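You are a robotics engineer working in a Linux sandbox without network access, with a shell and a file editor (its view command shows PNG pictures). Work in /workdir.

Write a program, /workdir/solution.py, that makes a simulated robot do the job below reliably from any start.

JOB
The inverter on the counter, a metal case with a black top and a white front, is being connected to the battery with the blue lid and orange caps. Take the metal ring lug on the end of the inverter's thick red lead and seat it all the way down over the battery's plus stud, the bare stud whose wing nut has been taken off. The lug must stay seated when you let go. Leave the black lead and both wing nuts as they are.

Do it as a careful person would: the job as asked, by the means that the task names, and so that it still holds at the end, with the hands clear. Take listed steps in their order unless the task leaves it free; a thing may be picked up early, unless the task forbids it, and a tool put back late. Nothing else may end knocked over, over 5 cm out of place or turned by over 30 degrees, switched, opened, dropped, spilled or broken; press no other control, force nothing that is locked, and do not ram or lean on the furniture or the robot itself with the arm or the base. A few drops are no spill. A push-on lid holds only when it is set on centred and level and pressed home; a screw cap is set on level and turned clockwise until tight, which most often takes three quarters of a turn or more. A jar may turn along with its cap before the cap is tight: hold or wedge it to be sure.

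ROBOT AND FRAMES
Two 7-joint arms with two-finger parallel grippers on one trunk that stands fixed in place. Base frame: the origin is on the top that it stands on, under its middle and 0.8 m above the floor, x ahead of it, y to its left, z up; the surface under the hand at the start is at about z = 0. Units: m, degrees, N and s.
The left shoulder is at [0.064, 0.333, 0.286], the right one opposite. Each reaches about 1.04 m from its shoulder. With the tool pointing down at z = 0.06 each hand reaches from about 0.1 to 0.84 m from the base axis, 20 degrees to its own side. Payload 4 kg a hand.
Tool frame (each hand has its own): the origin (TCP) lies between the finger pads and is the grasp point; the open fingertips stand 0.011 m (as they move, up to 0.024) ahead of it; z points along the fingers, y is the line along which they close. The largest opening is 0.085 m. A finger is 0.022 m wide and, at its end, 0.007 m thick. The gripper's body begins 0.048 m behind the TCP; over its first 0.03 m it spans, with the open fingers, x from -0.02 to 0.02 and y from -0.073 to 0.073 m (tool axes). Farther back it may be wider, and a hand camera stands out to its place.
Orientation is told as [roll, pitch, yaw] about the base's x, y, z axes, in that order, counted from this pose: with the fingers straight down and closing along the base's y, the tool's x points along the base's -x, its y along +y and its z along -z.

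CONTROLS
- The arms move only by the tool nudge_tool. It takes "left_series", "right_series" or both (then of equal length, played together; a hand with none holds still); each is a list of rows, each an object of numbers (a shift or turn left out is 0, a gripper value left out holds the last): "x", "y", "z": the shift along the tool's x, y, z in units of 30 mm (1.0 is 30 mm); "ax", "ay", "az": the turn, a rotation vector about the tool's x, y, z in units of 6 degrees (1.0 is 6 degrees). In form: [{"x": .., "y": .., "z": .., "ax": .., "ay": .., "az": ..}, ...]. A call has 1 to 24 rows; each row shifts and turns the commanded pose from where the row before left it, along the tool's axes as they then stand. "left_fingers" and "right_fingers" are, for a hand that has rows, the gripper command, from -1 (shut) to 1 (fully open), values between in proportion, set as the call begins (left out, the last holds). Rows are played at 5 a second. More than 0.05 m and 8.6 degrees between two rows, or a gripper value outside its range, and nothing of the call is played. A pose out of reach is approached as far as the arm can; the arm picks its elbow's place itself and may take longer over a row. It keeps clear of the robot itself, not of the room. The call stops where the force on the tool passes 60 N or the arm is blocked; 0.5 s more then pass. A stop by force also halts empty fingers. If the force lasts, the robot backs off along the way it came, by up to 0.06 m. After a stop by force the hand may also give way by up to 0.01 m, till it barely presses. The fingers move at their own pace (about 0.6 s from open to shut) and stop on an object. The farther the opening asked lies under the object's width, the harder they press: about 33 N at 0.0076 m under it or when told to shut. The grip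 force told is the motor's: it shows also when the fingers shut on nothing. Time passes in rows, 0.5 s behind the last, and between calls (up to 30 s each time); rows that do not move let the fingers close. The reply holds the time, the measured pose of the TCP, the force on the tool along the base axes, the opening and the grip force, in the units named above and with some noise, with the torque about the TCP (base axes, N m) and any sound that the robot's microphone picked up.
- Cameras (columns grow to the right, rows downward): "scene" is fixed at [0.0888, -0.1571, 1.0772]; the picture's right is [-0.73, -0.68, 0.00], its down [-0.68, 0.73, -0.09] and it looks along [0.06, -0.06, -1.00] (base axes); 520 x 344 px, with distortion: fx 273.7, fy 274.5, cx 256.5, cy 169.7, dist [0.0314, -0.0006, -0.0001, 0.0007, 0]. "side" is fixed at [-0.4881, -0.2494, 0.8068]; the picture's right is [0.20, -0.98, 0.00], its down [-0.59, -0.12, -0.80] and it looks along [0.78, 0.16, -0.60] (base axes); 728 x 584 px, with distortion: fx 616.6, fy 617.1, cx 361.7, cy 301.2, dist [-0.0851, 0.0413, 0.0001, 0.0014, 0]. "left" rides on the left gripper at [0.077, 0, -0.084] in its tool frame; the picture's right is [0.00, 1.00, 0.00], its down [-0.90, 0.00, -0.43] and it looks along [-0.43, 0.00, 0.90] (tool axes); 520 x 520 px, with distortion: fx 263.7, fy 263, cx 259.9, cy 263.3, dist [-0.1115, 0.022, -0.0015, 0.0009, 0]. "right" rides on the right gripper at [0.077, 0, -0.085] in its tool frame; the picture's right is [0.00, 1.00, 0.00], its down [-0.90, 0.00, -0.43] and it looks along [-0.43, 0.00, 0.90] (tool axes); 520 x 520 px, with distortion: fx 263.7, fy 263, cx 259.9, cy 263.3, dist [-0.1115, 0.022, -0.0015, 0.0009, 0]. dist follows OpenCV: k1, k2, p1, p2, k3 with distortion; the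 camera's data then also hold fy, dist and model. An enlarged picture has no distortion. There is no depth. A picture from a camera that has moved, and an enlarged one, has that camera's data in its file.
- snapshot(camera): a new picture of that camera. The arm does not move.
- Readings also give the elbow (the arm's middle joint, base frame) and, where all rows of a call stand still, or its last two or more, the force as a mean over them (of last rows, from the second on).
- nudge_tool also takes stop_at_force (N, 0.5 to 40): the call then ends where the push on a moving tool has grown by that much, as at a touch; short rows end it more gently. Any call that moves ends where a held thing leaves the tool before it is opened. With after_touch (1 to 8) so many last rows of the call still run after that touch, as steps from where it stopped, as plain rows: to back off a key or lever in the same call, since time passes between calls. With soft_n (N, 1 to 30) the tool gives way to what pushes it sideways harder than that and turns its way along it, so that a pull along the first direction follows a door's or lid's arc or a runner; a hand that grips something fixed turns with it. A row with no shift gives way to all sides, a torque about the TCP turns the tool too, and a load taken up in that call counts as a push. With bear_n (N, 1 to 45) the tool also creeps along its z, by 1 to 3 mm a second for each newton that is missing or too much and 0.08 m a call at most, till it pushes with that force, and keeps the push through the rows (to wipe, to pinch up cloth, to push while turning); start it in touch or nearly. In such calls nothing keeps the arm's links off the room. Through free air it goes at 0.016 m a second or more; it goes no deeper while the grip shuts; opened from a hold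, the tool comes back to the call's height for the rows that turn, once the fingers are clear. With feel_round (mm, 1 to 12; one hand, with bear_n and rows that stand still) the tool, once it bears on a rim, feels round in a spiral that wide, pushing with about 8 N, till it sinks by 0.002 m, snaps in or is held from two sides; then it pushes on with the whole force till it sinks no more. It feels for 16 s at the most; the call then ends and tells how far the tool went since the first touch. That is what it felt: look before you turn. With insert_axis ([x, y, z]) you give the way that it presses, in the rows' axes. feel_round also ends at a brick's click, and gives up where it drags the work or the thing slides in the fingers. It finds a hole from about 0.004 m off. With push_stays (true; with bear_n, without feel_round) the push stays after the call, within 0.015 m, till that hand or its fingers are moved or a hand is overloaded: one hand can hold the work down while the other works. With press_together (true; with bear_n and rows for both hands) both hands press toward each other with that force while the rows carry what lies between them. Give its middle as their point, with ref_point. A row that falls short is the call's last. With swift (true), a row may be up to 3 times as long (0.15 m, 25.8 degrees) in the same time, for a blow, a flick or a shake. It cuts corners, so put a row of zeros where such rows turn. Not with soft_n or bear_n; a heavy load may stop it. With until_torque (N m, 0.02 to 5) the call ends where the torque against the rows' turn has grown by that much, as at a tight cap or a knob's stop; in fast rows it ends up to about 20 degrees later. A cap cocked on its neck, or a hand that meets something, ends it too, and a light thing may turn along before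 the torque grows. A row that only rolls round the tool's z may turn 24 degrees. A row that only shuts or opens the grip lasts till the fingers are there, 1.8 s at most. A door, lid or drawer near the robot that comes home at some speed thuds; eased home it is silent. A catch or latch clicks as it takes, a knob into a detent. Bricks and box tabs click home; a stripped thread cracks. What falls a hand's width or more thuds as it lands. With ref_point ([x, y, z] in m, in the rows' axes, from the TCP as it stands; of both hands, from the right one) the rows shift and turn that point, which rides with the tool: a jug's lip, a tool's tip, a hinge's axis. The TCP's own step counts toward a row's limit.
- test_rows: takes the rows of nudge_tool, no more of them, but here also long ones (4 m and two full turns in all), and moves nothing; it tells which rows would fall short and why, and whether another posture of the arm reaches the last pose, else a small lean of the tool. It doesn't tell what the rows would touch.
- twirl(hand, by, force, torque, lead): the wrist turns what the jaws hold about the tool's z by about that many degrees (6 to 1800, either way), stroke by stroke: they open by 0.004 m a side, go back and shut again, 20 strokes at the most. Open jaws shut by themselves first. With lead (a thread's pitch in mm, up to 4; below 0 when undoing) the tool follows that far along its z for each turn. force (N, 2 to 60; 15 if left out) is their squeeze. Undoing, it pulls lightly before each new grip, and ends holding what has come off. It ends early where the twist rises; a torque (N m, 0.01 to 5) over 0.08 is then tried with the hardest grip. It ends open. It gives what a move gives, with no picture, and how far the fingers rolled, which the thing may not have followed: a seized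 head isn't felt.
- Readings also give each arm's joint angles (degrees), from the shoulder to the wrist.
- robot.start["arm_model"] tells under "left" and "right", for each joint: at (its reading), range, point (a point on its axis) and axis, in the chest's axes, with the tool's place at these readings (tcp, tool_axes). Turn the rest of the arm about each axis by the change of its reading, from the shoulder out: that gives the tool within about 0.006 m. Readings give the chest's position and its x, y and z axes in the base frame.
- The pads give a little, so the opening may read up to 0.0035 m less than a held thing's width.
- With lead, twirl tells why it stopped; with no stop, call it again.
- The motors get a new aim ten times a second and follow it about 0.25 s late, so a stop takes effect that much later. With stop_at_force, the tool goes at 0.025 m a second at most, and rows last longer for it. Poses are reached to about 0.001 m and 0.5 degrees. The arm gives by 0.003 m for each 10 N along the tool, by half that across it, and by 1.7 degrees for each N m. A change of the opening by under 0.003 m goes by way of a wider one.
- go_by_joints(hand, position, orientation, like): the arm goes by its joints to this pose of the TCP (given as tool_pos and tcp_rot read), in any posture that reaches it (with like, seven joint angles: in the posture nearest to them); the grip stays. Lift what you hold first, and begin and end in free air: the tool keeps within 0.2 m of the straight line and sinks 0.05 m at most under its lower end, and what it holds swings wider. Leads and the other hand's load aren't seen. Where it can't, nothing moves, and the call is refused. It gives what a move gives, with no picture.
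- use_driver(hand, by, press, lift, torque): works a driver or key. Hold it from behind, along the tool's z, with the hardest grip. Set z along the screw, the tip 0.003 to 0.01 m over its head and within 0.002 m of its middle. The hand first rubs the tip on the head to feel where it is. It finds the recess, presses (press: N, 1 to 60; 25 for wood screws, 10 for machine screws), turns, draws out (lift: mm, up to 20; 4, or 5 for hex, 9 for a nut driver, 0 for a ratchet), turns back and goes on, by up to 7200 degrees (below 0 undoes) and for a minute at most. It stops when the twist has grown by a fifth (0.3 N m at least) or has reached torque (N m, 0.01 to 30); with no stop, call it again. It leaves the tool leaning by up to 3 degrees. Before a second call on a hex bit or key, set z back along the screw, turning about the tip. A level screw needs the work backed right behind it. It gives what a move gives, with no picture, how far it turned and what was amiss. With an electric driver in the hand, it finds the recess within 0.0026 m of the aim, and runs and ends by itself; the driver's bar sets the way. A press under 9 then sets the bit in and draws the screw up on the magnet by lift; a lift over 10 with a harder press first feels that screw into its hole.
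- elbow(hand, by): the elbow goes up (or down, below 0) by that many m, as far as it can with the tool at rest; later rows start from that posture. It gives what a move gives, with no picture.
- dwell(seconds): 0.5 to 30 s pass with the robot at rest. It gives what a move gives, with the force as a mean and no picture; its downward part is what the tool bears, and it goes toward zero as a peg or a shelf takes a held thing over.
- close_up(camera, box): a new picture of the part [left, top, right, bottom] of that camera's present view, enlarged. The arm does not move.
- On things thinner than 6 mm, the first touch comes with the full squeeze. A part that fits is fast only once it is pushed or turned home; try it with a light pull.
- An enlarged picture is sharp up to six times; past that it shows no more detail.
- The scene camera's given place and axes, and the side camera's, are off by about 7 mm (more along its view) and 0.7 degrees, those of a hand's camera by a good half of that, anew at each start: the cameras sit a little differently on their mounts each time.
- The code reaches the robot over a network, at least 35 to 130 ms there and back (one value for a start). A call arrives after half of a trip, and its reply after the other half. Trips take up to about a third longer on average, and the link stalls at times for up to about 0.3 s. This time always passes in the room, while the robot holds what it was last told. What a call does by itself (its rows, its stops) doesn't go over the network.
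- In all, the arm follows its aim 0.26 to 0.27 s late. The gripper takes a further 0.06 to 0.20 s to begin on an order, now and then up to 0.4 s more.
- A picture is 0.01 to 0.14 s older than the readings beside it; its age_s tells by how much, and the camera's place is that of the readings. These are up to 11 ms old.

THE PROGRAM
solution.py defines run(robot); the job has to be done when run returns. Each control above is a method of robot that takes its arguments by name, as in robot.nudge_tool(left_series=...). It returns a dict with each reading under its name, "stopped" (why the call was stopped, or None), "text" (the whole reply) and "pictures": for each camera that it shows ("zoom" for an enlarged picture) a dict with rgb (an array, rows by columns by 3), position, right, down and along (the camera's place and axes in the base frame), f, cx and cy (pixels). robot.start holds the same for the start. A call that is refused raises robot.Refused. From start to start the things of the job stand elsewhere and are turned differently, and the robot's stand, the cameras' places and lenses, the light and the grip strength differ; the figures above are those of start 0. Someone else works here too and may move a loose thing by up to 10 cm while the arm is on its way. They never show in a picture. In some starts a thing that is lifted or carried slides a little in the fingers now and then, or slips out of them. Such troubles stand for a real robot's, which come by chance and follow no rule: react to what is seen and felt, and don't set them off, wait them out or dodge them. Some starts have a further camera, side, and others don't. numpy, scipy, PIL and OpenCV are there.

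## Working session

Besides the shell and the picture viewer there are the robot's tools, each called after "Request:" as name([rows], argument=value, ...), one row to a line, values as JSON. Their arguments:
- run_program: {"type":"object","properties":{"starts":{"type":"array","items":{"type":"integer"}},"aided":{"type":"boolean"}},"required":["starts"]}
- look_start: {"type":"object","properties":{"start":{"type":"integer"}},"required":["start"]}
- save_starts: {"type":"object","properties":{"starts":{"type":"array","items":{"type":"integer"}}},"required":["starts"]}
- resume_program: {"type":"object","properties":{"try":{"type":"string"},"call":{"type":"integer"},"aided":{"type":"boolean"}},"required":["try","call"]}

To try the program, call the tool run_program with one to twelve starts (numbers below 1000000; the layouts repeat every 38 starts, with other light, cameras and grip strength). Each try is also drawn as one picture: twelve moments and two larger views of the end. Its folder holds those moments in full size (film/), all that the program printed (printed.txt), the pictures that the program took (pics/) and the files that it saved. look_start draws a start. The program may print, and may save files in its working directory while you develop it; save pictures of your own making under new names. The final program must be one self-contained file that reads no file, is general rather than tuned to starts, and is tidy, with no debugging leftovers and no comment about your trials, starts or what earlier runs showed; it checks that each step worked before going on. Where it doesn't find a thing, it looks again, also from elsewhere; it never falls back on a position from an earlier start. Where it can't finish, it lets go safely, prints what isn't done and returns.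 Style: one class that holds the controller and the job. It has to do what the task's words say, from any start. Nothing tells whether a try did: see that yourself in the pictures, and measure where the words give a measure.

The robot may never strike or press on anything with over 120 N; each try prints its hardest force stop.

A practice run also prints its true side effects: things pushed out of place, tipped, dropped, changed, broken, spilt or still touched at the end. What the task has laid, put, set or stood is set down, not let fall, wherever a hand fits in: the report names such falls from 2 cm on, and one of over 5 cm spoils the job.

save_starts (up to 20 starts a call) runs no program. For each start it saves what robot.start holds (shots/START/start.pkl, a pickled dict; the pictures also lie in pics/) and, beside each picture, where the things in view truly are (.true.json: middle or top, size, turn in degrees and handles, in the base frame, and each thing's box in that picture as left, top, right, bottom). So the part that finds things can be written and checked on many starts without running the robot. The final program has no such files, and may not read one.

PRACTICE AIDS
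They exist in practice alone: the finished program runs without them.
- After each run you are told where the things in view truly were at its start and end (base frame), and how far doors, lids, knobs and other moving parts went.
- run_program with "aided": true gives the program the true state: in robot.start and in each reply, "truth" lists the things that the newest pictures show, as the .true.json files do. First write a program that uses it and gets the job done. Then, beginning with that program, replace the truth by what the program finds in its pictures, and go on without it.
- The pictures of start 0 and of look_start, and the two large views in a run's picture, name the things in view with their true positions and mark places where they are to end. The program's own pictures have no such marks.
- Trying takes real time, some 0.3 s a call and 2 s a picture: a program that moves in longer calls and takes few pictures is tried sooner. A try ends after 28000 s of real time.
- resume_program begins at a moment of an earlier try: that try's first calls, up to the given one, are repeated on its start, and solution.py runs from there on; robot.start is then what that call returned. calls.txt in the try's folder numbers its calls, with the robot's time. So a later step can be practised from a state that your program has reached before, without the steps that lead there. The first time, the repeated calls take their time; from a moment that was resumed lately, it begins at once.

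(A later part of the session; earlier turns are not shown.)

Request:
run_program(starts=[26,27], aided=true)

```text
start 26: the program ran to its end; ended at 278 s after 133 calls; force stops 0; side effects: none; picture: runs/069_start26/film.png
truly, at the start (base frame, m): shut inverter's red lug middle [0.151, 0.36, 0.005], turned -63.0 degrees; blue test battery middle [0.311, 0.139, 0.117], turned -84.0 degrees; orange vent cap of cell 3 middle [0.363, 0.049, 0.212], turned -84.0 degrees; orange vent cap of cell 2 middle [0.357, 0.103, 0.212], turned -84.0 degrees; nut middle [0.619, -0.163, 0.336], turned -100.0 degrees; orange vent cap of cell 1 middle [0.351, 0.158, 0.212], turned -84.0 degrees; third left small parts cabinet drawer middle [0.663, -0.155, 0.422], slid to 0.0 (shut 0.0, open 0.125); orange vent cap of cell 6 middle [0.279, 0.04, 0.212], turned -84.0 degrees; bottom left small parts cabinet drawer middle [0.663, -0.155, 0.349], slid to 0.0 (shut 0.0, open 0.125); black wing nut middle [0.351, 0.241, 0.229], turned -84.0 degrees; orange vent cap of cell 5 middle [0.273, 0.095, 0.212], turned -84.0 degrees; shut inverter's cover screw middle [0.21, 0.45, 0.146], turned -90.0 degrees; shut inverter's cover screw middle [0.439, 0.45, 0.146], turned -90.0 degrees; orange vent cap of cell 4 middle [0.268, 0.149, 0.212], turned -84.0 degrees; top left small parts cabinet drawer middle [0.663, -0.155, 0.568], slid to 0.0 (shut 0.0, open 0.125); shut inverter's cover middle [0.325, 0.58, 0.088], turned -90.0 degrees
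truly, at the end (base frame, m): shut inverter's red lug middle [0.147, 0.361, 0.005], turned -67.0 degrees; blue test battery middle [0.311, 0.139, 0.117], turned -84.0 degrees; shut inverter's cover screw middle [0.21, 0.45, 0.146], turned -90.0 degrees; black wing nut middle [0.351, 0.241, 0.229], turned -84.0 degrees; orange vent cap of cell 4 middle [0.268, 0.149, 0.212], turned -84.0 degrees; shut inverter charge rate switch middle [0.172, 0.49, 0.109], turned to -11.0 degrees (shut -11.0, open 11.0); orange vent cap of cell 1 middle [0.351, 0.158, 0.212], turned -84.0 degrees; orange vent cap of cell 5 middle [0.273, 0.095, 0.212], turned -84.0 degrees; shut inverter's black lug middle [0.204, 0.305, 0.005], turned 180.0 degrees; shut inverter's cover screw middle [0.439, 0.45, 0.146], turned -90.0 degrees; orange vent cap of cell 2 middle [0.357, 0.103, 0.212], turned -84.0 degrees; shut inverter's cover middle [0.325, 0.58, 0.088], turned -90.0 degrees; orange vent cap of cell 6 middle [0.279, 0.04, 0.212], turned -84.0 degrees; shut inverter's red lead middle [0.357, 0.453, 0.009]; orange vent cap of cell 3 middle [0.363, 0.049, 0.212], turned -84.0 degrees; shut inverter middle [0.34, 0.58, 0.076], turned -90.0 degrees
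truly, parts that move: third left small parts cabinet drawer slides from 0 (shut) to 125 (open) mm: 0 at the start, 0 to 0 on the way, 0 at the end; bottom left small parts cabinet drawer slides from 0 (shut) to 125 (open) mm: 0 at the start, 0 to 0 on the way, 0 at the end; top left small parts cabinet drawer slides from 0 (shut) to 125 (open) mm: 0 at the start, 0 to 0 on the way, 0 at the end; third second small parts cabinet drawer slides from 0 (shut) to 125 (open) mm: 0 at the start, 0 to 0 on the way, 0 at the end; bottom second small parts cabinet drawer slides from 0 (shut) to 125 (open) mm: 0 at the start, 0 to 0 on the way, 0 at the end; top third small parts cabinet drawer slides from 0 (shut) to 125 (open) mm: 0 at the start, 0 to 0 on the way, 0 at the end; top second small parts cabinet drawer slides from 0 (shut) to 125 (open) mm: 0 at the start, 0 to 0 on the way, 0 at the end; bottom right small parts cabinet drawer slides from 0 (shut) to 125 (open) mm: 0 at the start, 0 to 0 on the way, 0 at the end
Not done: the red lug is not seated on the plus stud, as the lug slipped out of the fingers.

start 27: the program ran to its end; ended at 60 s after 31 calls; force stops 0; side effects: none; picture: runs/069_start27/film.png
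truly, at the start (base frame, m): shut inverter's red lug middle [0.15, 0.356, 0.006], turned 127.0 degrees; blue test battery middle [0.333, 0.142, 0.117], turned 84.0 degrees; orange vent cap of cell 4 middle [0.373, 0.123, 0.212], turned 84.0 degrees; black wing nut middle [0.273, 0.05, 0.229], turned 84.0 degrees; orange vent cap of cell 1 middle [0.29, 0.131, 0.212], turned 84.0 degrees; orange vent cap of cell 5 middle [0.379, 0.177, 0.212], turned 84.0 degrees; orange vent cap of cell 2 middle [0.295, 0.186, 0.212], turned 84.0 degrees; orange vent cap of cell 6 middle [0.385, 0.232, 0.212], turned 84.0 degrees; orange vent cap of cell 3 middle [0.301, 0.241, 0.212], turned 84.0 degrees; shut inverter's cover screw middle [0.439, 0.45, 0.146], turned -90.0 degrees; shut inverter fuse cap middle [0.479, 0.48, 0.083], turned -90.0 degrees; shut inverter's cover middle [0.325, 0.58, 0.088], turned -90.0 degrees; nut middle [0.619, -0.163, 0.336], turned -100.0 degrees; shut inverter's cover screw middle [0.21, 0.45, 0.146], turned -90.0 degrees; shut inverter's cover screw middle [0.439, 0.71, 0.146], turned -90.0 degrees; third left small parts cabinet drawer middle [0.663, -0.155, 0.422], slid to 0.0 (shut 0.0, open 0.125)
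truly, at the end (base frame, m): shut inverter's red lug middle [0.15, 0.356, 0.006], turned 127.0 degrees; blue test battery middle [0.333, 0.142, 0.117], turned 84.0 degrees; orange vent cap of cell 3 middle [0.301, 0.241, 0.212], turned 84.0 degrees; shut inverter's cover screw middle [0.21, 0.45, 0.146], turned -90.0 degrees; orange vent cap of cell 2 middle [0.295, 0.186, 0.212], turned 84.0 degrees; orange vent cap of cell 6 middle [0.385, 0.232, 0.212], turned 84.0 degrees; orange vent cap of cell 1 middle [0.29, 0.131, 0.212], turned 84.0 degrees; shut inverter charge rate switch middle [0.172, 0.49, 0.109], turned to -11.0 degrees (shut -11.0, open 11.0); orange vent cap of cell 5 middle [0.379, 0.177, 0.212], turned 84.0 degrees; orange vent cap of cell 4 middle [0.373, 0.123, 0.212], turned 84.0 degrees; shut inverter's black lug middle [0.204, 0.312, 0.005], turned 176.0 degrees; shut inverter's cover screw middle [0.439, 0.45, 0.146], turned -90.0 degrees; black wing nut middle [0.273, 0.05, 0.229], turned 84.0 degrees; shut inverter's cover middle [0.325, 0.58, 0.088], turned -90.0 degrees; shut inverter middle [0.34, 0.58, 0.076], turned -90.0 degrees; shut inverter's red lead middle [0.391, 0.427, 0.009]
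truly, parts that move: third left small parts cabinet drawer slides from 0 (shut) to 125 (open) mm: 0 at the start, 0 to 0 on the way, 0 at the end; third second small parts cabinet drawer slides from 0 (shut) to 125 (open) mm: 0 at the start, 0 to 0 on the way, 0 at the end; second second small parts cabinet drawer slides from 0 (shut) to 125 (open) mm: 0 at the start, 0 to 0 on the way, 0 at the end; third third small parts cabinet drawer slides from 0 (shut) to 125 (open) mm: 0 at the start, 0 to 0 on the way, 0 at the end; second third small parts cabinet drawer slides from 0 (shut) to 125 (open) mm: 0 at the start, 0 to 0 on the way, 0 at the end; bottom second small parts cabinet drawer slides from 0 (shut) to 125 (open) mm: 0 at the start, 0 to 0 on the way, 0 at the end; bottom third small parts cabinet drawer slides from 0 (shut) to 125 (open) mm: 0 at the start, 0 to 0 on the way, 0 at the end; top second small parts cabinet drawer slides from 0 (shut) to 125 (open) mm: 0 at the start, 0 to 0 on the way, 0 at the end
Not done: the red lug is not seated on the plus stud, as the right hand does not reach its pose.
```

```bash
cd /workdir; python3 dev/an.py 069 | cut -c1-2200; grep -hE "swe|\] lug:|test|plan" runs/069*/log.txt | cut -c1-250
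```

```text
069_start26 l0.84/e3 d2 l0.88/e9 d3 l0.88/e8 l0.84/e4 x PLAN r c14.5 F sk40.0 p-33 r3 t-96 l0.83/e3 L0.0/-4 g0.0149/25.1 126:stop the held thing left the tool; the comman T[0.1, 0.6, 0.8] 127:SETBACK the lug slipped out of the fingers 133:END snapped False ([0.147, 0.361, 0.005], -67.0, 0)
069_start27 l0.78/e4 30:SETBACK the right hand does not reach its pose 31:END snapped False ([0.15, 0.356, 0.006], 127.0, 2)
[20 29.5] lug: [  0.16     0.3415   0.007  297.0692  -3.6415   7.1251] | 0.84 err [ 0.3 -2.1  3. ] 0.1 tilt 0
[24 44.9] sweep: right [ 0.1491  0.3588  0.0335 37.9337 12.     21.    ] [  0.1996   0.3722   0.0349  37.9337 -15.       9.    ] | 0 
[30 69.9] sweep down: [ 0.0003  0.0002  0.0025 -0.0337  0.2     0.2   ] [-0.6, -0.2, 0.9] | 0 
[32 76.7] swept: [-0.0061  0.0041 -0.009   0.0663  1.6     0.9   ] [-2.0, 0.4, 4.1] | 0 
[48 110.3] lug: [  0.1589   0.3428   0.0113 296.2161   2.4271   5.816 ] | 0.88 err [-1.4 -0.8  9.3] -0.8 tilt 1
[50 119.2] sweep: right [ 0.1481  0.3619  0.0341 22.993  18.     18.    ] [ 0.1987  0.3701  0.0332 22.993  -3.     15.    ] | 0 
[56 142.8] sweep down: [ 0.0006  0.001   0.0026  0.107  -0.1     0.1   ] [0.8, 0.9, 0.4] | 0 
[58 149.2] swept: [-0.006   0.0057 -0.0087  0.107  -0.      0.3   ] [-2.5, -0.1, 5.6] | 0 
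[73 182.3] lug: [  0.1581   0.3427   0.0103 295.8355   2.5384   6.4904] | 0.88 err [-1.1 -1.9  8.3] -0.2 tilt 1
[93 216.0] lug: [  0.1597   0.3421   0.0065 296.7851  -0.3945   2.6067] | 0.84 err [ 0.3 -2.5  3.5] 0.8 tilt 1
[95 219.5] test: right hand would fall short: row 1, 2, 3, 4, 6, 7 (row 1: joint 4, 6 at its end (1 is at the shoulder); short by 0.029 m and 19.0 degrees; another posture of the arm reaches the last pose) | 0 
[96 219.5] test: right hand would fall short: row 4, 5, 6 (row 4: the arm would meet the robot's body; short by 0.017 m and 0.0 degrees; another posture of the arm reaches the last pose) | 0 
[97 219.5] test: right hand would fall short: row 1, 2 (row 1: joint 4, 6 at its end (1 is at the shoulder); short by 0.038 m and 23.0 degrees; another posture of the arm reaches the last pose) | 0 
[98 219.5] test: right hand would fall short: row 4, 5, 6 (row 4: the arm would meet the robot's body; short by 0.017 m and 0.0 degrees; another posture of the arm reaches the last pose) | 0 
[99 219.5] test: right hand would fall short: row 4, 5 (row 4: the arm would meet the robot's body; short by 0.006 m and 0.0 degrees; another posture of the arm reaches the last pose) | 0 
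[100 219.5] test: right hand would fall short: row 1, 2 (row 1: joint 4, 6 at its end (1 is at the shoulder); short by 0.046 m and 27.0 degrees; another posture of the arm reaches the last pose) | 0 
[101 219.5] test: right hand would fall short: row 4, 5, 6 (row 4: the arm would meet the robot's body; short by 0.005 m and 0.0 degrees; another posture of the arm reaches the last pose) | 0 
[102 219.5] test: right hand would fall short: row 4, 5 (row 4: the arm would meet the robot's body; short by 0.019 m and 0.0 degrees; another posture of the arm reaches the last pose) | 0 
[103 219.5] test: right hand would fall short: row 1, 2 (row 1: joint 4, 6 at its end (1 is at the shoulder); short by 0.026 m and 14.0 degrees; another posture of the arm reaches the last pose) | 0 
[104 219.5] test: right hand would fall short: row 4, 5 (row 4: the arm would meet the robot's body; short by 0.022 m and 0.0 degrees; another posture of the arm reaches the last pose) | 0 
[105 219.5] test: right hand would fall short: row 1, 2 (row 1: joint 3, 4, 6 at its end (1 is at the shoulder); short by 0.024 m and 14.0 degrees; another posture of the arm reaches the last pose) | 0 
[106 219.5] plan: right cost 14.5 gap 0.006 grasp [  0.1555   0.3615   0.0295 156.7851 -33.       3.    ] flip True skew 40.0 turn -96 | 0 
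[20 31.4] lug: [  0.1367   0.375    0.0043 126.325    3.4149  -4.6317] | 0.78 err [-2.6  4.1  1.6] -0.7 tilt 2
[23 46.4] sweep: right [  0.1567   0.3453   0.0343 232.1652 -12.     -15.    ] [  0.2053   0.3565   0.0338 232.1652   0.      -6.    ] | 0 
```

```bash
cd /workdir && wc -l dev/main.py && sed -n 1,420p dev/main.py
```

```text
1253 dev/main.py
"""Seats the ring lug of the inverter's red lead on the battery's plus stud.

A pose is [x, y, z, heading, pitch, roll] in metres and degrees. A hand's heading is the way its
camera stands out and a lug's is the way its ring points; a lug's place is the middle of the ring's
upper face. The battery and the inverter each have a place and a heading only.
"""
import itertools
import re
from types import SimpleNamespace

import cv2
import numpy as np
from scipy.optimize import differential_evolution, least_squares
from scipy.spatial.transform import Rotation

# The robot.
SHOULDER = {"left": np.array([0.06, 0.33, 0.286]), "right": np.array([0.06, -0.33, 0.286])}
OTHER = {"left": "right", "right": "left"}
FINGERS_DOWN = np.diag([1.0, -1.0, -1.0])
UP = np.array([0, 0, 1.0, 0, 0, 0])
FINGERTIP = 0.0235
WRIST = 0.31
HAND_BALLS = np.array(  # x, y, z and radius in the tool frame
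    [(x * a, y * b, z, r) for a in (-1, 1) for b in (-1, 1) for x, y, z, r in (
        (0.007, 0.015, 0.019, 0.005), (0.005, 0.020, -0.005, 0.008), (0.009, 0.035, -0.030, 0.011),
        (0.009, 0.045, -0.050, 0.012), (0.009, 0.054, -0.070, 0.012), (0.009, 0.035, -0.090, 0.022))]
    + [(0.085, 0, -0.098, 0.019), (0.060, 0, -0.110, 0.018), (-0.038, 0, -0.102, 0.025)]
    + [(0.058, y, -0.153, 0.021) for y in (-0.03, 0, 0.03)]
    + [(0, 0, -z, 0.04 if z < 0.2 else 0.048) for z in np.arange(0.11, 0.34, 0.03)])

# The things of the job, each in its own frame.
LID_TOP, CAP_TOP, POST_TOP, STUD_TOP, INVERTER_TOP = 0.203, 0.223, 0.2165, 0.234, 0.149
CAPS = [(u, v) for u in (-0.015, 0.04, 0.095) for v in (-0.042, 0.042)]
PLUS, MINUS = (-0.098, -0.05), (-0.098, 0.05)
BATTERY = SimpleNamespace(half=(0.136, 0.086), middle=0, push_height=0.203, lift=0)
INVERTER = SimpleNamespace(half=(0.136, 0.157), middle=0.029, push_height=0.126, lift=0.4)
TIP_RADIUS = 0.0035
LEAD_EXIT, LEAD_BEND = (0.165, -0.12, 0.04), (0.165, -0.22)
LEAD_LENGTH = 0.435
RING_RADIUS, HOLE_RADIUS, RING_THICKNESS = 0.0095, 0.00475, 0.003
SLEEVE = np.array([-0.0325, 0, 0.0022])
SLEEVE_RADIUS = 0.0052

# Heights of the TCP, the slack wanted in the lead, and how far a thing may be eased to get it.
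CARRY, TRAVEL, SURVEY = 0.28, 0.31, 0.42
SLACK, MAX_SHIFT, MAX_TURN = 0.025, 0.044, 15
PRESS, MAX_SIDE_LOAD, MAX_PULL, MAX_PUSH, MAX_TWIST = 25, 18, 26, 53, 0.8
SWEEP = 0.05
ATTEMPTS = 8


class Setback(Exception):
    """A step did not work; the job is taken up again from what is then seen."""


class LugJob:
    def __init__(self, robot):
        self.robot = robot
        self.state = robot.start
        self.heading, self.mount, self.mount_error = {}, {}, {}
        for hand in SHOULDER:
            place = np.array(self.state[hand + "_tool_pos"])
            twist = self.state[hand + "_joint angles"][6] * self.state["arm_model"][hand]["axis"][6][2]
            self.heading[hand] = self.azimuth(hand, place) + twist
            axes, camera = self.tool_axes(self.pose(hand)), self.state["pictures"][hand]
            self.mount[hand] = axes.T @ (camera["position"] - place), axes.T @ self.camera_axes(camera)
        self.battery = self.inverter = self.stud = self.threaded = None
        self.eased = {"battery": np.zeros(3), "inverter": np.zeros(3)}
        self.trail, self.sounds, self.tried = [], [], []
        self.wound = 0

    # ---------------------------------------------------------------- geometry

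    @staticmethod
    def wrap(angle):
        return (angle + 180) % 360 - 180

    @staticmethod
    def ramp(value, zero, one):
        return np.clip((value - zero) / (one - zero), 0, 1)

    @staticmethod
    def direction(angle):
        return np.array([np.cos(np.radians(angle)), np.sin(np.radians(angle)), 0])

    @staticmethod
    def bearing(vector):
        return np.degrees(np.arctan2(vector[..., 1], vector[..., 0]))

    @staticmethod
    def axes(pose):
        return Rotation.from_euler("ZYX", np.asarray(pose)[..., 3:], degrees=True).as_matrix()

    def tool_axes(self, pose):
        return self.axes(pose) @ FINGERS_DOWN

    def as_pose(self, place, axes, near):
        """The pose with these axes, its heading taken within half a turn of `near`."""
        heading, pitch, roll = Rotation.from_matrix(axes).as_euler("ZYX", degrees=True)
        return np.array([*place, near + self.wrap(heading - near), pitch, roll])

    def point_on(self, thing, u, v, z=0.0):
        return np.array([thing[0], thing[1], z]) + u * self.direction(thing[2]) + v * self.direction(thing[2] + 90)

    def sleeve(self, lug, share=1.0):
        """The middle of the lug's sleeve, or the point this share of the way there from the ring."""
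        return lug[:3] + share * self.axes(lug) @ SLEEVE

    def azimuth(self, hand, place):
        return self.bearing(place[..., :3] - SHOULDER[hand])

    def wrist(self, pose):
        return pose[..., :3] + WRIST * self.axes(pose)[..., 2]

    def ceiling(self, hand, place):
        """How high an upright hand gets over a place."""
        return SHOULDER[hand][2] - WRIST + np.sqrt(max(0.722 ** 2 - np.sum((place - SHOULDER[hand])[:2] ** 2), 0))

    def upright(self, hand, place, z, twist):
        """Fingers down over a place, the wrist turned by `twist` from the middle of its range."""
        return np.array([place[0], place[1], z, self.azimuth(hand, place) + twist, 0, 0])

    # ---------------------------------------------------------------- moving

    def call(self, control, **arguments):
        """Uses a control, and listens for the ring snapping home or popping off."""
        reply = getattr(self.robot, control)(**arguments)
        self.sounds += re.findall(r"\b(snap|pop)\b", reply["text"])
        return reply

    @property
    def snapped(self):
        return self.sounds[-1:] == ["snap"]

    def pose(self, hand):
        turned = Rotation.from_euler("xyz", self.state[hand + "_tcp_rot"], degrees=True).as_matrix()
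        pose = self.as_pose(self.state[hand + "_tool_pos"], turned @ np.diag([-1, -1, 1]), self.heading[hand])
        self.heading[hand] = pose[3]
        return pose

    def rows(self, start, goal, step):
        change = abs(goal - start)
        count = int(max(np.linalg.norm(change[:3]) / step, change[3:].sum() / 7.5)) + 1
        poses = np.linspace(start, goal, count + 1)
        back = self.tool_axes(poses).transpose(0, 2, 1)
        shifts = np.einsum("nij,nj->ni", back[:-1], np.diff(poses[:, :3], axis=0)) / 0.03
        turns = Rotation.from_matrix(back[:-1] @ self.tool_axes(poses[1:])).as_rotvec(degrees=True) / 6
        return [dict(zip(("x", "y", "z", "ax", "ay", "az"), row)) for row in np.hstack([shifts, turns]).tolist()]

    def play(self, hand, rows, **options):
        """Plays rows and tells whether they were stopped."""
        for first in range(0, len(rows), 22):
            self.state = self.call("nudge_tool", **{hand + "_series": rows[first:first + 22]}, **options)
            self.pose(hand)
            if self.state["stopped"]:
                return True
        return False

    def slide(self, hand, goal, step, rest=0, **options):
        """One pass towards the goal, with so many rows of rest behind it; tells whether it was stopped."""
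        return self.play(hand, self.rows(self.pose(hand), goal, step) + [{}] * rest, **options)

    def move(self, hand, goal, step=0.035, within=0.003, **options):
        """A straight move through free air, repeated from the measured pose till it is there."""
        for _ in range(6):
            if self.slide(hand, goal, step, 1, **options):
                raise Setback(f"the {hand} hand was stopped: {self.state['stopped']}")
            error = self.pose(hand) - goal
            if np.linalg.norm(error[:3]) < within and abs(error[3:]).max() < 1.5:
                return
        if np.linalg.norm(error[:3]) > 0.01 or abs(error[3:]).max() > 5:
            raise Setback(f"the {hand} hand does not reach its pose")

    def edge_to(self, hand, goal):
        """A slow move that goes on through the lead's tugs unless they last; tells whether it got to its end."""
        for _ in range(8):
            if not self.slide(hand, goal, 0.005, 1, stop_at_force=10):
                return True
            self.note("tug", [self.pose(hand), self.state[hand + "_ft_force"]], 0)
            if np.linalg.norm(self.state[hand + "_ft_force"]) > MAX_PULL:
                break
        return False

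    def tow(self, hand, goal, within=0.003):
        """A move with the lug in the hand."""
        arrived = self.edge_to(hand, goal)
        if not self.holding(hand):
            raise Setback("the lug slipped out of the fingers")
        if not arrived:
            raise Setback("the lead holds the lug back")
        self.move(hand, goal, 0.005, within)

    def shifted(self, hand, shift):
        return self.pose(hand) + np.r_[shift, 0, 0, 0]

    def feel(self, hand, goal, force, step=0.002):
        """Goes slowly towards the goal and tells whether it met something."""
        return self.slide(hand, goal, step, stop_at_force=force)

    def sink(self, hand, goal, force, step=0.002):
        """Sinks to the goal in short steps that each steer back over it; tells whether it met something."""
        free = self.state[hand + "_ft_force"][2]
        for _ in range(int((self.pose(hand)[2] - goal[2]) / step) + 3):
            height = self.pose(hand)[2]
            if height < goal[2] + 0.0007:
                break
            if self.feel(hand, np.r_[goal[:2], max(goal[2], height - step), goal[3:]], force, 0.001) \
                    or self.state[hand + "_ft_force"][2] > free + force + 2:
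                return True
        return False

    def grip(self, hand, gap):
        self.play(hand, [{}] * 4, **{hand + "_fingers": gap / 0.0425 - 1})

    def holding(self, hand):
        return 0.006 < self.state[hand + "_finger_gap"] < 0.015 and self.state[hand + "_finger_force"] > 5

    def free_hands(self):
        return [hand for hand in SHOULDER if not self.holding(hand)]

    def travel(self, hand, goal):
        """Up out of the work, across and down."""
        start = self.pose(hand)
        if start[2] < TRAVEL - 0.03:
            self.move(hand, np.r_[start[:2], TRAVEL - 0.02, start[3:]])
        if goal[2] < TRAVEL - 0.03:
            self.move(hand, np.r_[goal[:2], TRAVEL - 0.02, goal[3:]])
        self.move(hand, goal)

    def make_room(self, hand, places):
        """Parks the other hand in front of its shoulder, swung aside as far as these places need."""
        idle = OTHER[hand]
        side = np.sign(SHOULDER[idle][1])

        def room(spot):
            return min(np.linalg.norm(spot[:2] - place[:2]) for place in places)

        pose = self.pose(idle)
        if not self.holding(idle) and (room(pose) < 0.3 or pose[2] < 0.4 or not 0.3 < pose[1] * side < 0.66):
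            spots = [SHOULDER[idle] + 0.3 * self.direction(side * angle) for angle in range(0, 106, 15)]
            spot = max(spots, key=lambda spot: min(room(spot), 0.3))
            self.travel(idle, self.upright(idle, spot, SURVEY + 0.02, 0))

    def nearest_hand(self, place):
        return min(self.free_hands(), key=lambda hand: abs(np.linalg.norm((place - SHOULDER[hand])[:2]) - 0.3))

    def over(self, hand, place, z):
        """The upright pose nearest to a place that the hand can take at this height."""
        offset = (place - SHOULDER[hand]) * [1, 1, 0]
        reach = np.linalg.norm(offset)
        offset *= np.clip(reach, 0.17, np.sqrt(0.715 ** 2 - (z + 0.024) ** 2)) / reach
        while np.linalg.norm(SHOULDER[hand] + offset - SHOULDER[OTHER[hand]]) < 0.22:
            offset = self.axes([0, 0, 0, np.sign(SHOULDER[hand][1]), 0, 0]) @ offset
        twist = 0 if reach > 0.25 else 90 * np.sign(self.pose(hand)[3] - self.azimuth(hand, self.pose(hand)))
        return self.upright(hand, SHOULDER[hand] + offset, z, twist)

    def hover(self, place, z, hand=None):
        """Brings a hand, the best placed one unless told, upright over a place."""
        hand = hand or self.nearest_hand(place)
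        self.make_room(hand, [place])
        self.travel(hand, self.over(hand, place, z))
        return hand

    # ---------------------------------------------------------------- pictures

    @staticmethod
    def camera_axes(picture):
        return np.array([picture["right"], picture["down"], picture["along"]], float).T

    def view(self, picture, hand=None):
        """A picture with its camera, corrected for what is known of the mount's error."""
        error = self.mount_error.get(hand, np.zeros(6))
        axes = self.camera_axes(picture)
        u, _, vt = np.linalg.svd(axes)
        return SimpleNamespace(
            rgb=np.float32(picture["rgb"]), on_hand=hand is not None, place=picture["position"] + axes @ error[:3],
            axes=u @ vt @ Rotation.from_rotvec(error[3:], degrees=True).as_matrix(),
            focal=np.array([picture["f"], picture.get("fy", picture["f"])]),
            centre=np.array([picture["cx"], picture["cy"]]), dist=picture.get("dist", np.zeros(5)))

    @staticmethod
    def project(view, points):
        local = (points - view.place) @ view.axes
        x, y = np.moveaxis(np.clip(local[..., :2] / np.maximum(local[..., 2:], 1e-6), -1.6, 1.6), -1, 0)
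        k1, k2, p1, p2, k3 = view.dist
        r2 = x * x + y * y
        radial = 1 + r2 * (k1 + r2 * (k2 + r2 * k3))
        bent = [x * radial + 2 * p1 * x * y + p2 * (r2 + 2 * x * x), y * radial + p1 * (r2 + 2 * y * y) + 2 * p2 * x * y]
        return np.stack(bent, -1) * view.focal + view.centre

    def sample(self, view, image, points):
        """What an image of this view holds at a two-dimensional array of points."""
        return cv2.remap(image, np.float32(self.project(view, points)), None, cv2.INTER_LINEAR,
                         borderMode=cv2.BORDER_REPLICATE)

    def in_sight(self, view, points):
        pixels, local = self.project(view, points), (points - view.place) @ view.axes
        inside = ((pixels >= 0) & (pixels <= np.array(view.rgb.shape[1::-1]) - 1)).all(-1)
        return inside & (local[..., 1] < 0.14 * local[..., 2]) if view.on_hand else inside

    def look(self, hand, target=None, radius=None):
        """A picture from a hand: the whole view, or enlarged to this radius round a target."""
        if target is None:
            return self.view(self.call("snapshot", camera=hand)["pictures"][hand], hand)
        pose, (offset, turn) = self.pose(hand), self.mount[hand]
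        camera = self.view(self.robot.start["pictures"][hand])
        camera.place, camera.axes = pose[:3] + self.tool_axes(pose) @ offset, self.tool_axes(pose) @ turn
        size = np.array(camera.rgb.shape[1::-1])
        half = np.clip(camera.focal[0] * radius / ((target - camera.place) @ camera.axes[:, 2]), 40, size.min() / 2)
        middle = np.clip(self.project(camera, target), half, size - half)
        box = np.r_[middle - half, middle + half].astype(int).tolist()
        return self.view(self.call("close_up", camera=hand, box=box)["pictures"]["zoom"], hand)

    @staticmethod
    def grid(half, cell):
        return np.meshgrid(*(np.arange(-round(h / cell), round(h / cell) + 1) * cell for h in np.broadcast_to(half, 2)))

    def colours(self, rgb, level):
        r, g, b = np.moveaxis(rgb + 4, -1, 0)
        red, warm, hue = (r - g) / (r + g), (r - b) / (r + b), (g - b) / np.maximum(r - b, 1)
        neutral, bright = self.ramp(abs(red), 0.14, 0.06) * self.ramp(abs(warm), 0.25, 0.15), (r + g + b) / 3 / level
        return dict(blue=self.ramp(-warm, 0.06, 0.18) * self.ramp(b / g, 1.08, 1.2),
                    orange=self.ramp(warm, 0.14, 0.28) * self.ramp(hue, 0.18, 0.3) * self.ramp(hue, 0.8, 0.65),
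                    brass=self.ramp(warm, 0.15, 0.3) * self.ramp(hue, 0.4, 0.55),
                    dark=neutral * self.ramp(bright, 1.6, 1.2), white=neutral * self.ramp(bright, 1.4, 1.9))

    def match(self, views, pattern, size, centre, half, cell, headings):
        """The best place and heading, and its score, of a pattern of colours in a level plane."""
        x, y = self.grid(np.add(half, size), cell)
        plane = np.stack([x, y, 0 * x], -1) + centre
        seen = [self.in_sight(view, plane) for view in views]
        colours = [self.colours(self.sample(view, view.rgb, plane), np.median(view.rgb.mean(2))) for view in views]
        maps = {name: np.float32(sum(c[name] * s for c, s in zip(colours, seen)) / np.maximum(sum(seen), 1))
                for name in colours[0]}
        x, y = self.grid(size, cell)
        found = []
        for heading in headings:
            cos, sin, _ = self.direction(heading)
            scores = sum(cv2.matchTemplate(maps[name], np.float32(weights), cv2.TM_CCORR)
                         for name, weights in pattern(cos * x + sin * y, cos * y - sin * x).items())
            _, score, _, (column, row) = cv2.minMaxLoc(scores)
            found.append((np.r_[plane[row + len(x) // 2, column + len(x) // 2, :2], heading], score))
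        return max(found, key=lambda f: f[1])

    @staticmethod
    def battery_pattern(u, v):
        caps = np.min([np.hypot(u - a, v - b) for a, b in CAPS], 0) < 0.0165
        lid = (abs(u) < 0.13) & (abs(v) < 0.085) & ~caps
        rim = (abs(u) < 0.15) & (abs(v) < 0.105) & ~lid & ~caps
        caps, lid, rim = (part / part.sum() for part in (caps, lid, rim))
        return dict(blue=0.5 * lid - 0.25 * rim, orange=0.5 * (caps - lid))

    @staticmethod
    def inverter_pattern(u, v):
        case = (abs(u) < 0.136) & (abs(v) < 0.157)
        rim = (abs(u) < 0.166) & (abs(v) < 0.187) & ~case
        top, front, rim = (part / part.sum() for part in (case & (u > -0.107), case & (u <= -0.107), rim))
        return dict(dark=0.7 * (top - rim) - 0.2 * front, white=0.3 * (front - top) - 0.2 * rim)

    @staticmethod
    def fit(score, start, spread, rounds=70):
        """The pose within `spread` of `start` that scores best, and its score."""
        bounds = np.stack([np.subtract(start, spread), np.add(start, spread)], 1)
        best = differential_evolution(lambda poses: -score(poses.T), bounds, x0=start, popsize=25, maxiter=rounds,
                                      tol=0, seed=0, polish=False, vectorized=True, updating="deferred")
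        return best.x, -best.fun

    def placed(self, poses, points):
        return poses[:, None, :3] + np.einsum("nij,pj->npi", self.axes(poses), points)

    def lug_likeness(self, view, poses):
        """How well each pose shows a red sleeve that ends in a bare neck and ring, from 0 to 1."""
        if not hasattr(view, "features"):
            r, g, _ = np.moveaxis(view.rgb + 6, -1, 0)
            view.features = np.float32(np.dstack([(r - g) / np.median(r), (r - g) / (r + g), np.log(g)]))
        along, turn = np.linspace(-0.044, -0.021, 6), np.radians(np.linspace(-135, 135, 10))
        circle = np.stack([np.cos(turn), np.sin(turn), 0 * turn], 1)
        parts = [[(u, v, SLEEVE[2]) for u in along for v in (-0.003, 0.003)],
                 [(u, 0.0085, SLEEVE[2]) for u in along], [(u, -0.0085, SLEEVE[2]) for u in along],
                 [(u, v, 0) for u in (-0.008, -0.0115, -0.015) for v in (-0.0025, 0.0025)],
                 0.0071 * circle, 0.0025 * circle[::2], 0.0125 * circle]
        values = self.sample(view, view.features, self.placed(poses, np.vstack(parts)))
        sleeve, left, right, neck, ring, hole, outside = (
            part.mean(1).T for part in np.split(values, np.cumsum([len(p) for p in parts[:-1]]), axis=1))
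        scale = np.maximum(sleeve[0], 0.3)
        ridge, end = (sleeve[0] - np.maximum(left[0], right[0])) / scale, (sleeve[0] - neck[0]) / scale
        bare, shine = np.minimum(hole[1], outside[1]) - ring[1], ring[2] - np.maximum(hole[2], outside[2])

        def soft(value, scale):
            return np.tanh(np.maximum(value, 0) / scale)

        return soft(ridge, 0.4) * soft(end - 0.2, 0.5) * soft(sleeve[0] - 0.25, 0.5) * (
            0.25 + 0.35 * soft(bare, 0.1) + 0.4 * soft(shine, 0.4))

    @staticmethod
    def circle(count):
        turn = (np.arange(count) + 0.5) * 2 * np.pi / count
        return np.stack([np.cos(turn), np.sin(turn), 0 * turn], 1)

    def edge_step(self, view, poses, edge, normal, probes):
        """The step in colour across each point of an edge, from 0 to 1."""
        steps = []
        for probe in probes:
            inner, outer = (self.sample(view, view.rgb, self.placed(poses, edge + side * probe * normal))
                            for side in (-1, 1))
            steps.append(np.linalg.norm(inner - outer, axis=2))
        return np.mean([step / (step + 25) for step in steps], 0)

    def mottle(self, view, poses, points):
        """How unevenly a face is coloured, from 0 to 1."""
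        face = self.sample(view, view.rgb, self.placed(poses, points))
        spread = np.linalg.norm(face - face.mean(1, keepdims=True), axis=2)
        return (spread / (spread + 60)).mean(1)

    def ring_outline(self, view, poses, probes, width=1.0):
        """How well the picture's edges follow the ring's, from 0 to 1, over this width of it."""
        circle = self.circle(36)
        outer = circle[(circle[:, 0] > -0.75) & (2 * RING_RADIUS * abs(circle[:, 1]) < width)]
        edge, normal = np.vstack([HOLE_RADIUS * circle, RING_RADIUS * outer]), np.vstack([-circle, outer])
        upper, lower = (self.edge_step(view, poses, edge - [0, 0, z], normal, probes) for z in (0, RING_THICKNESS))
```

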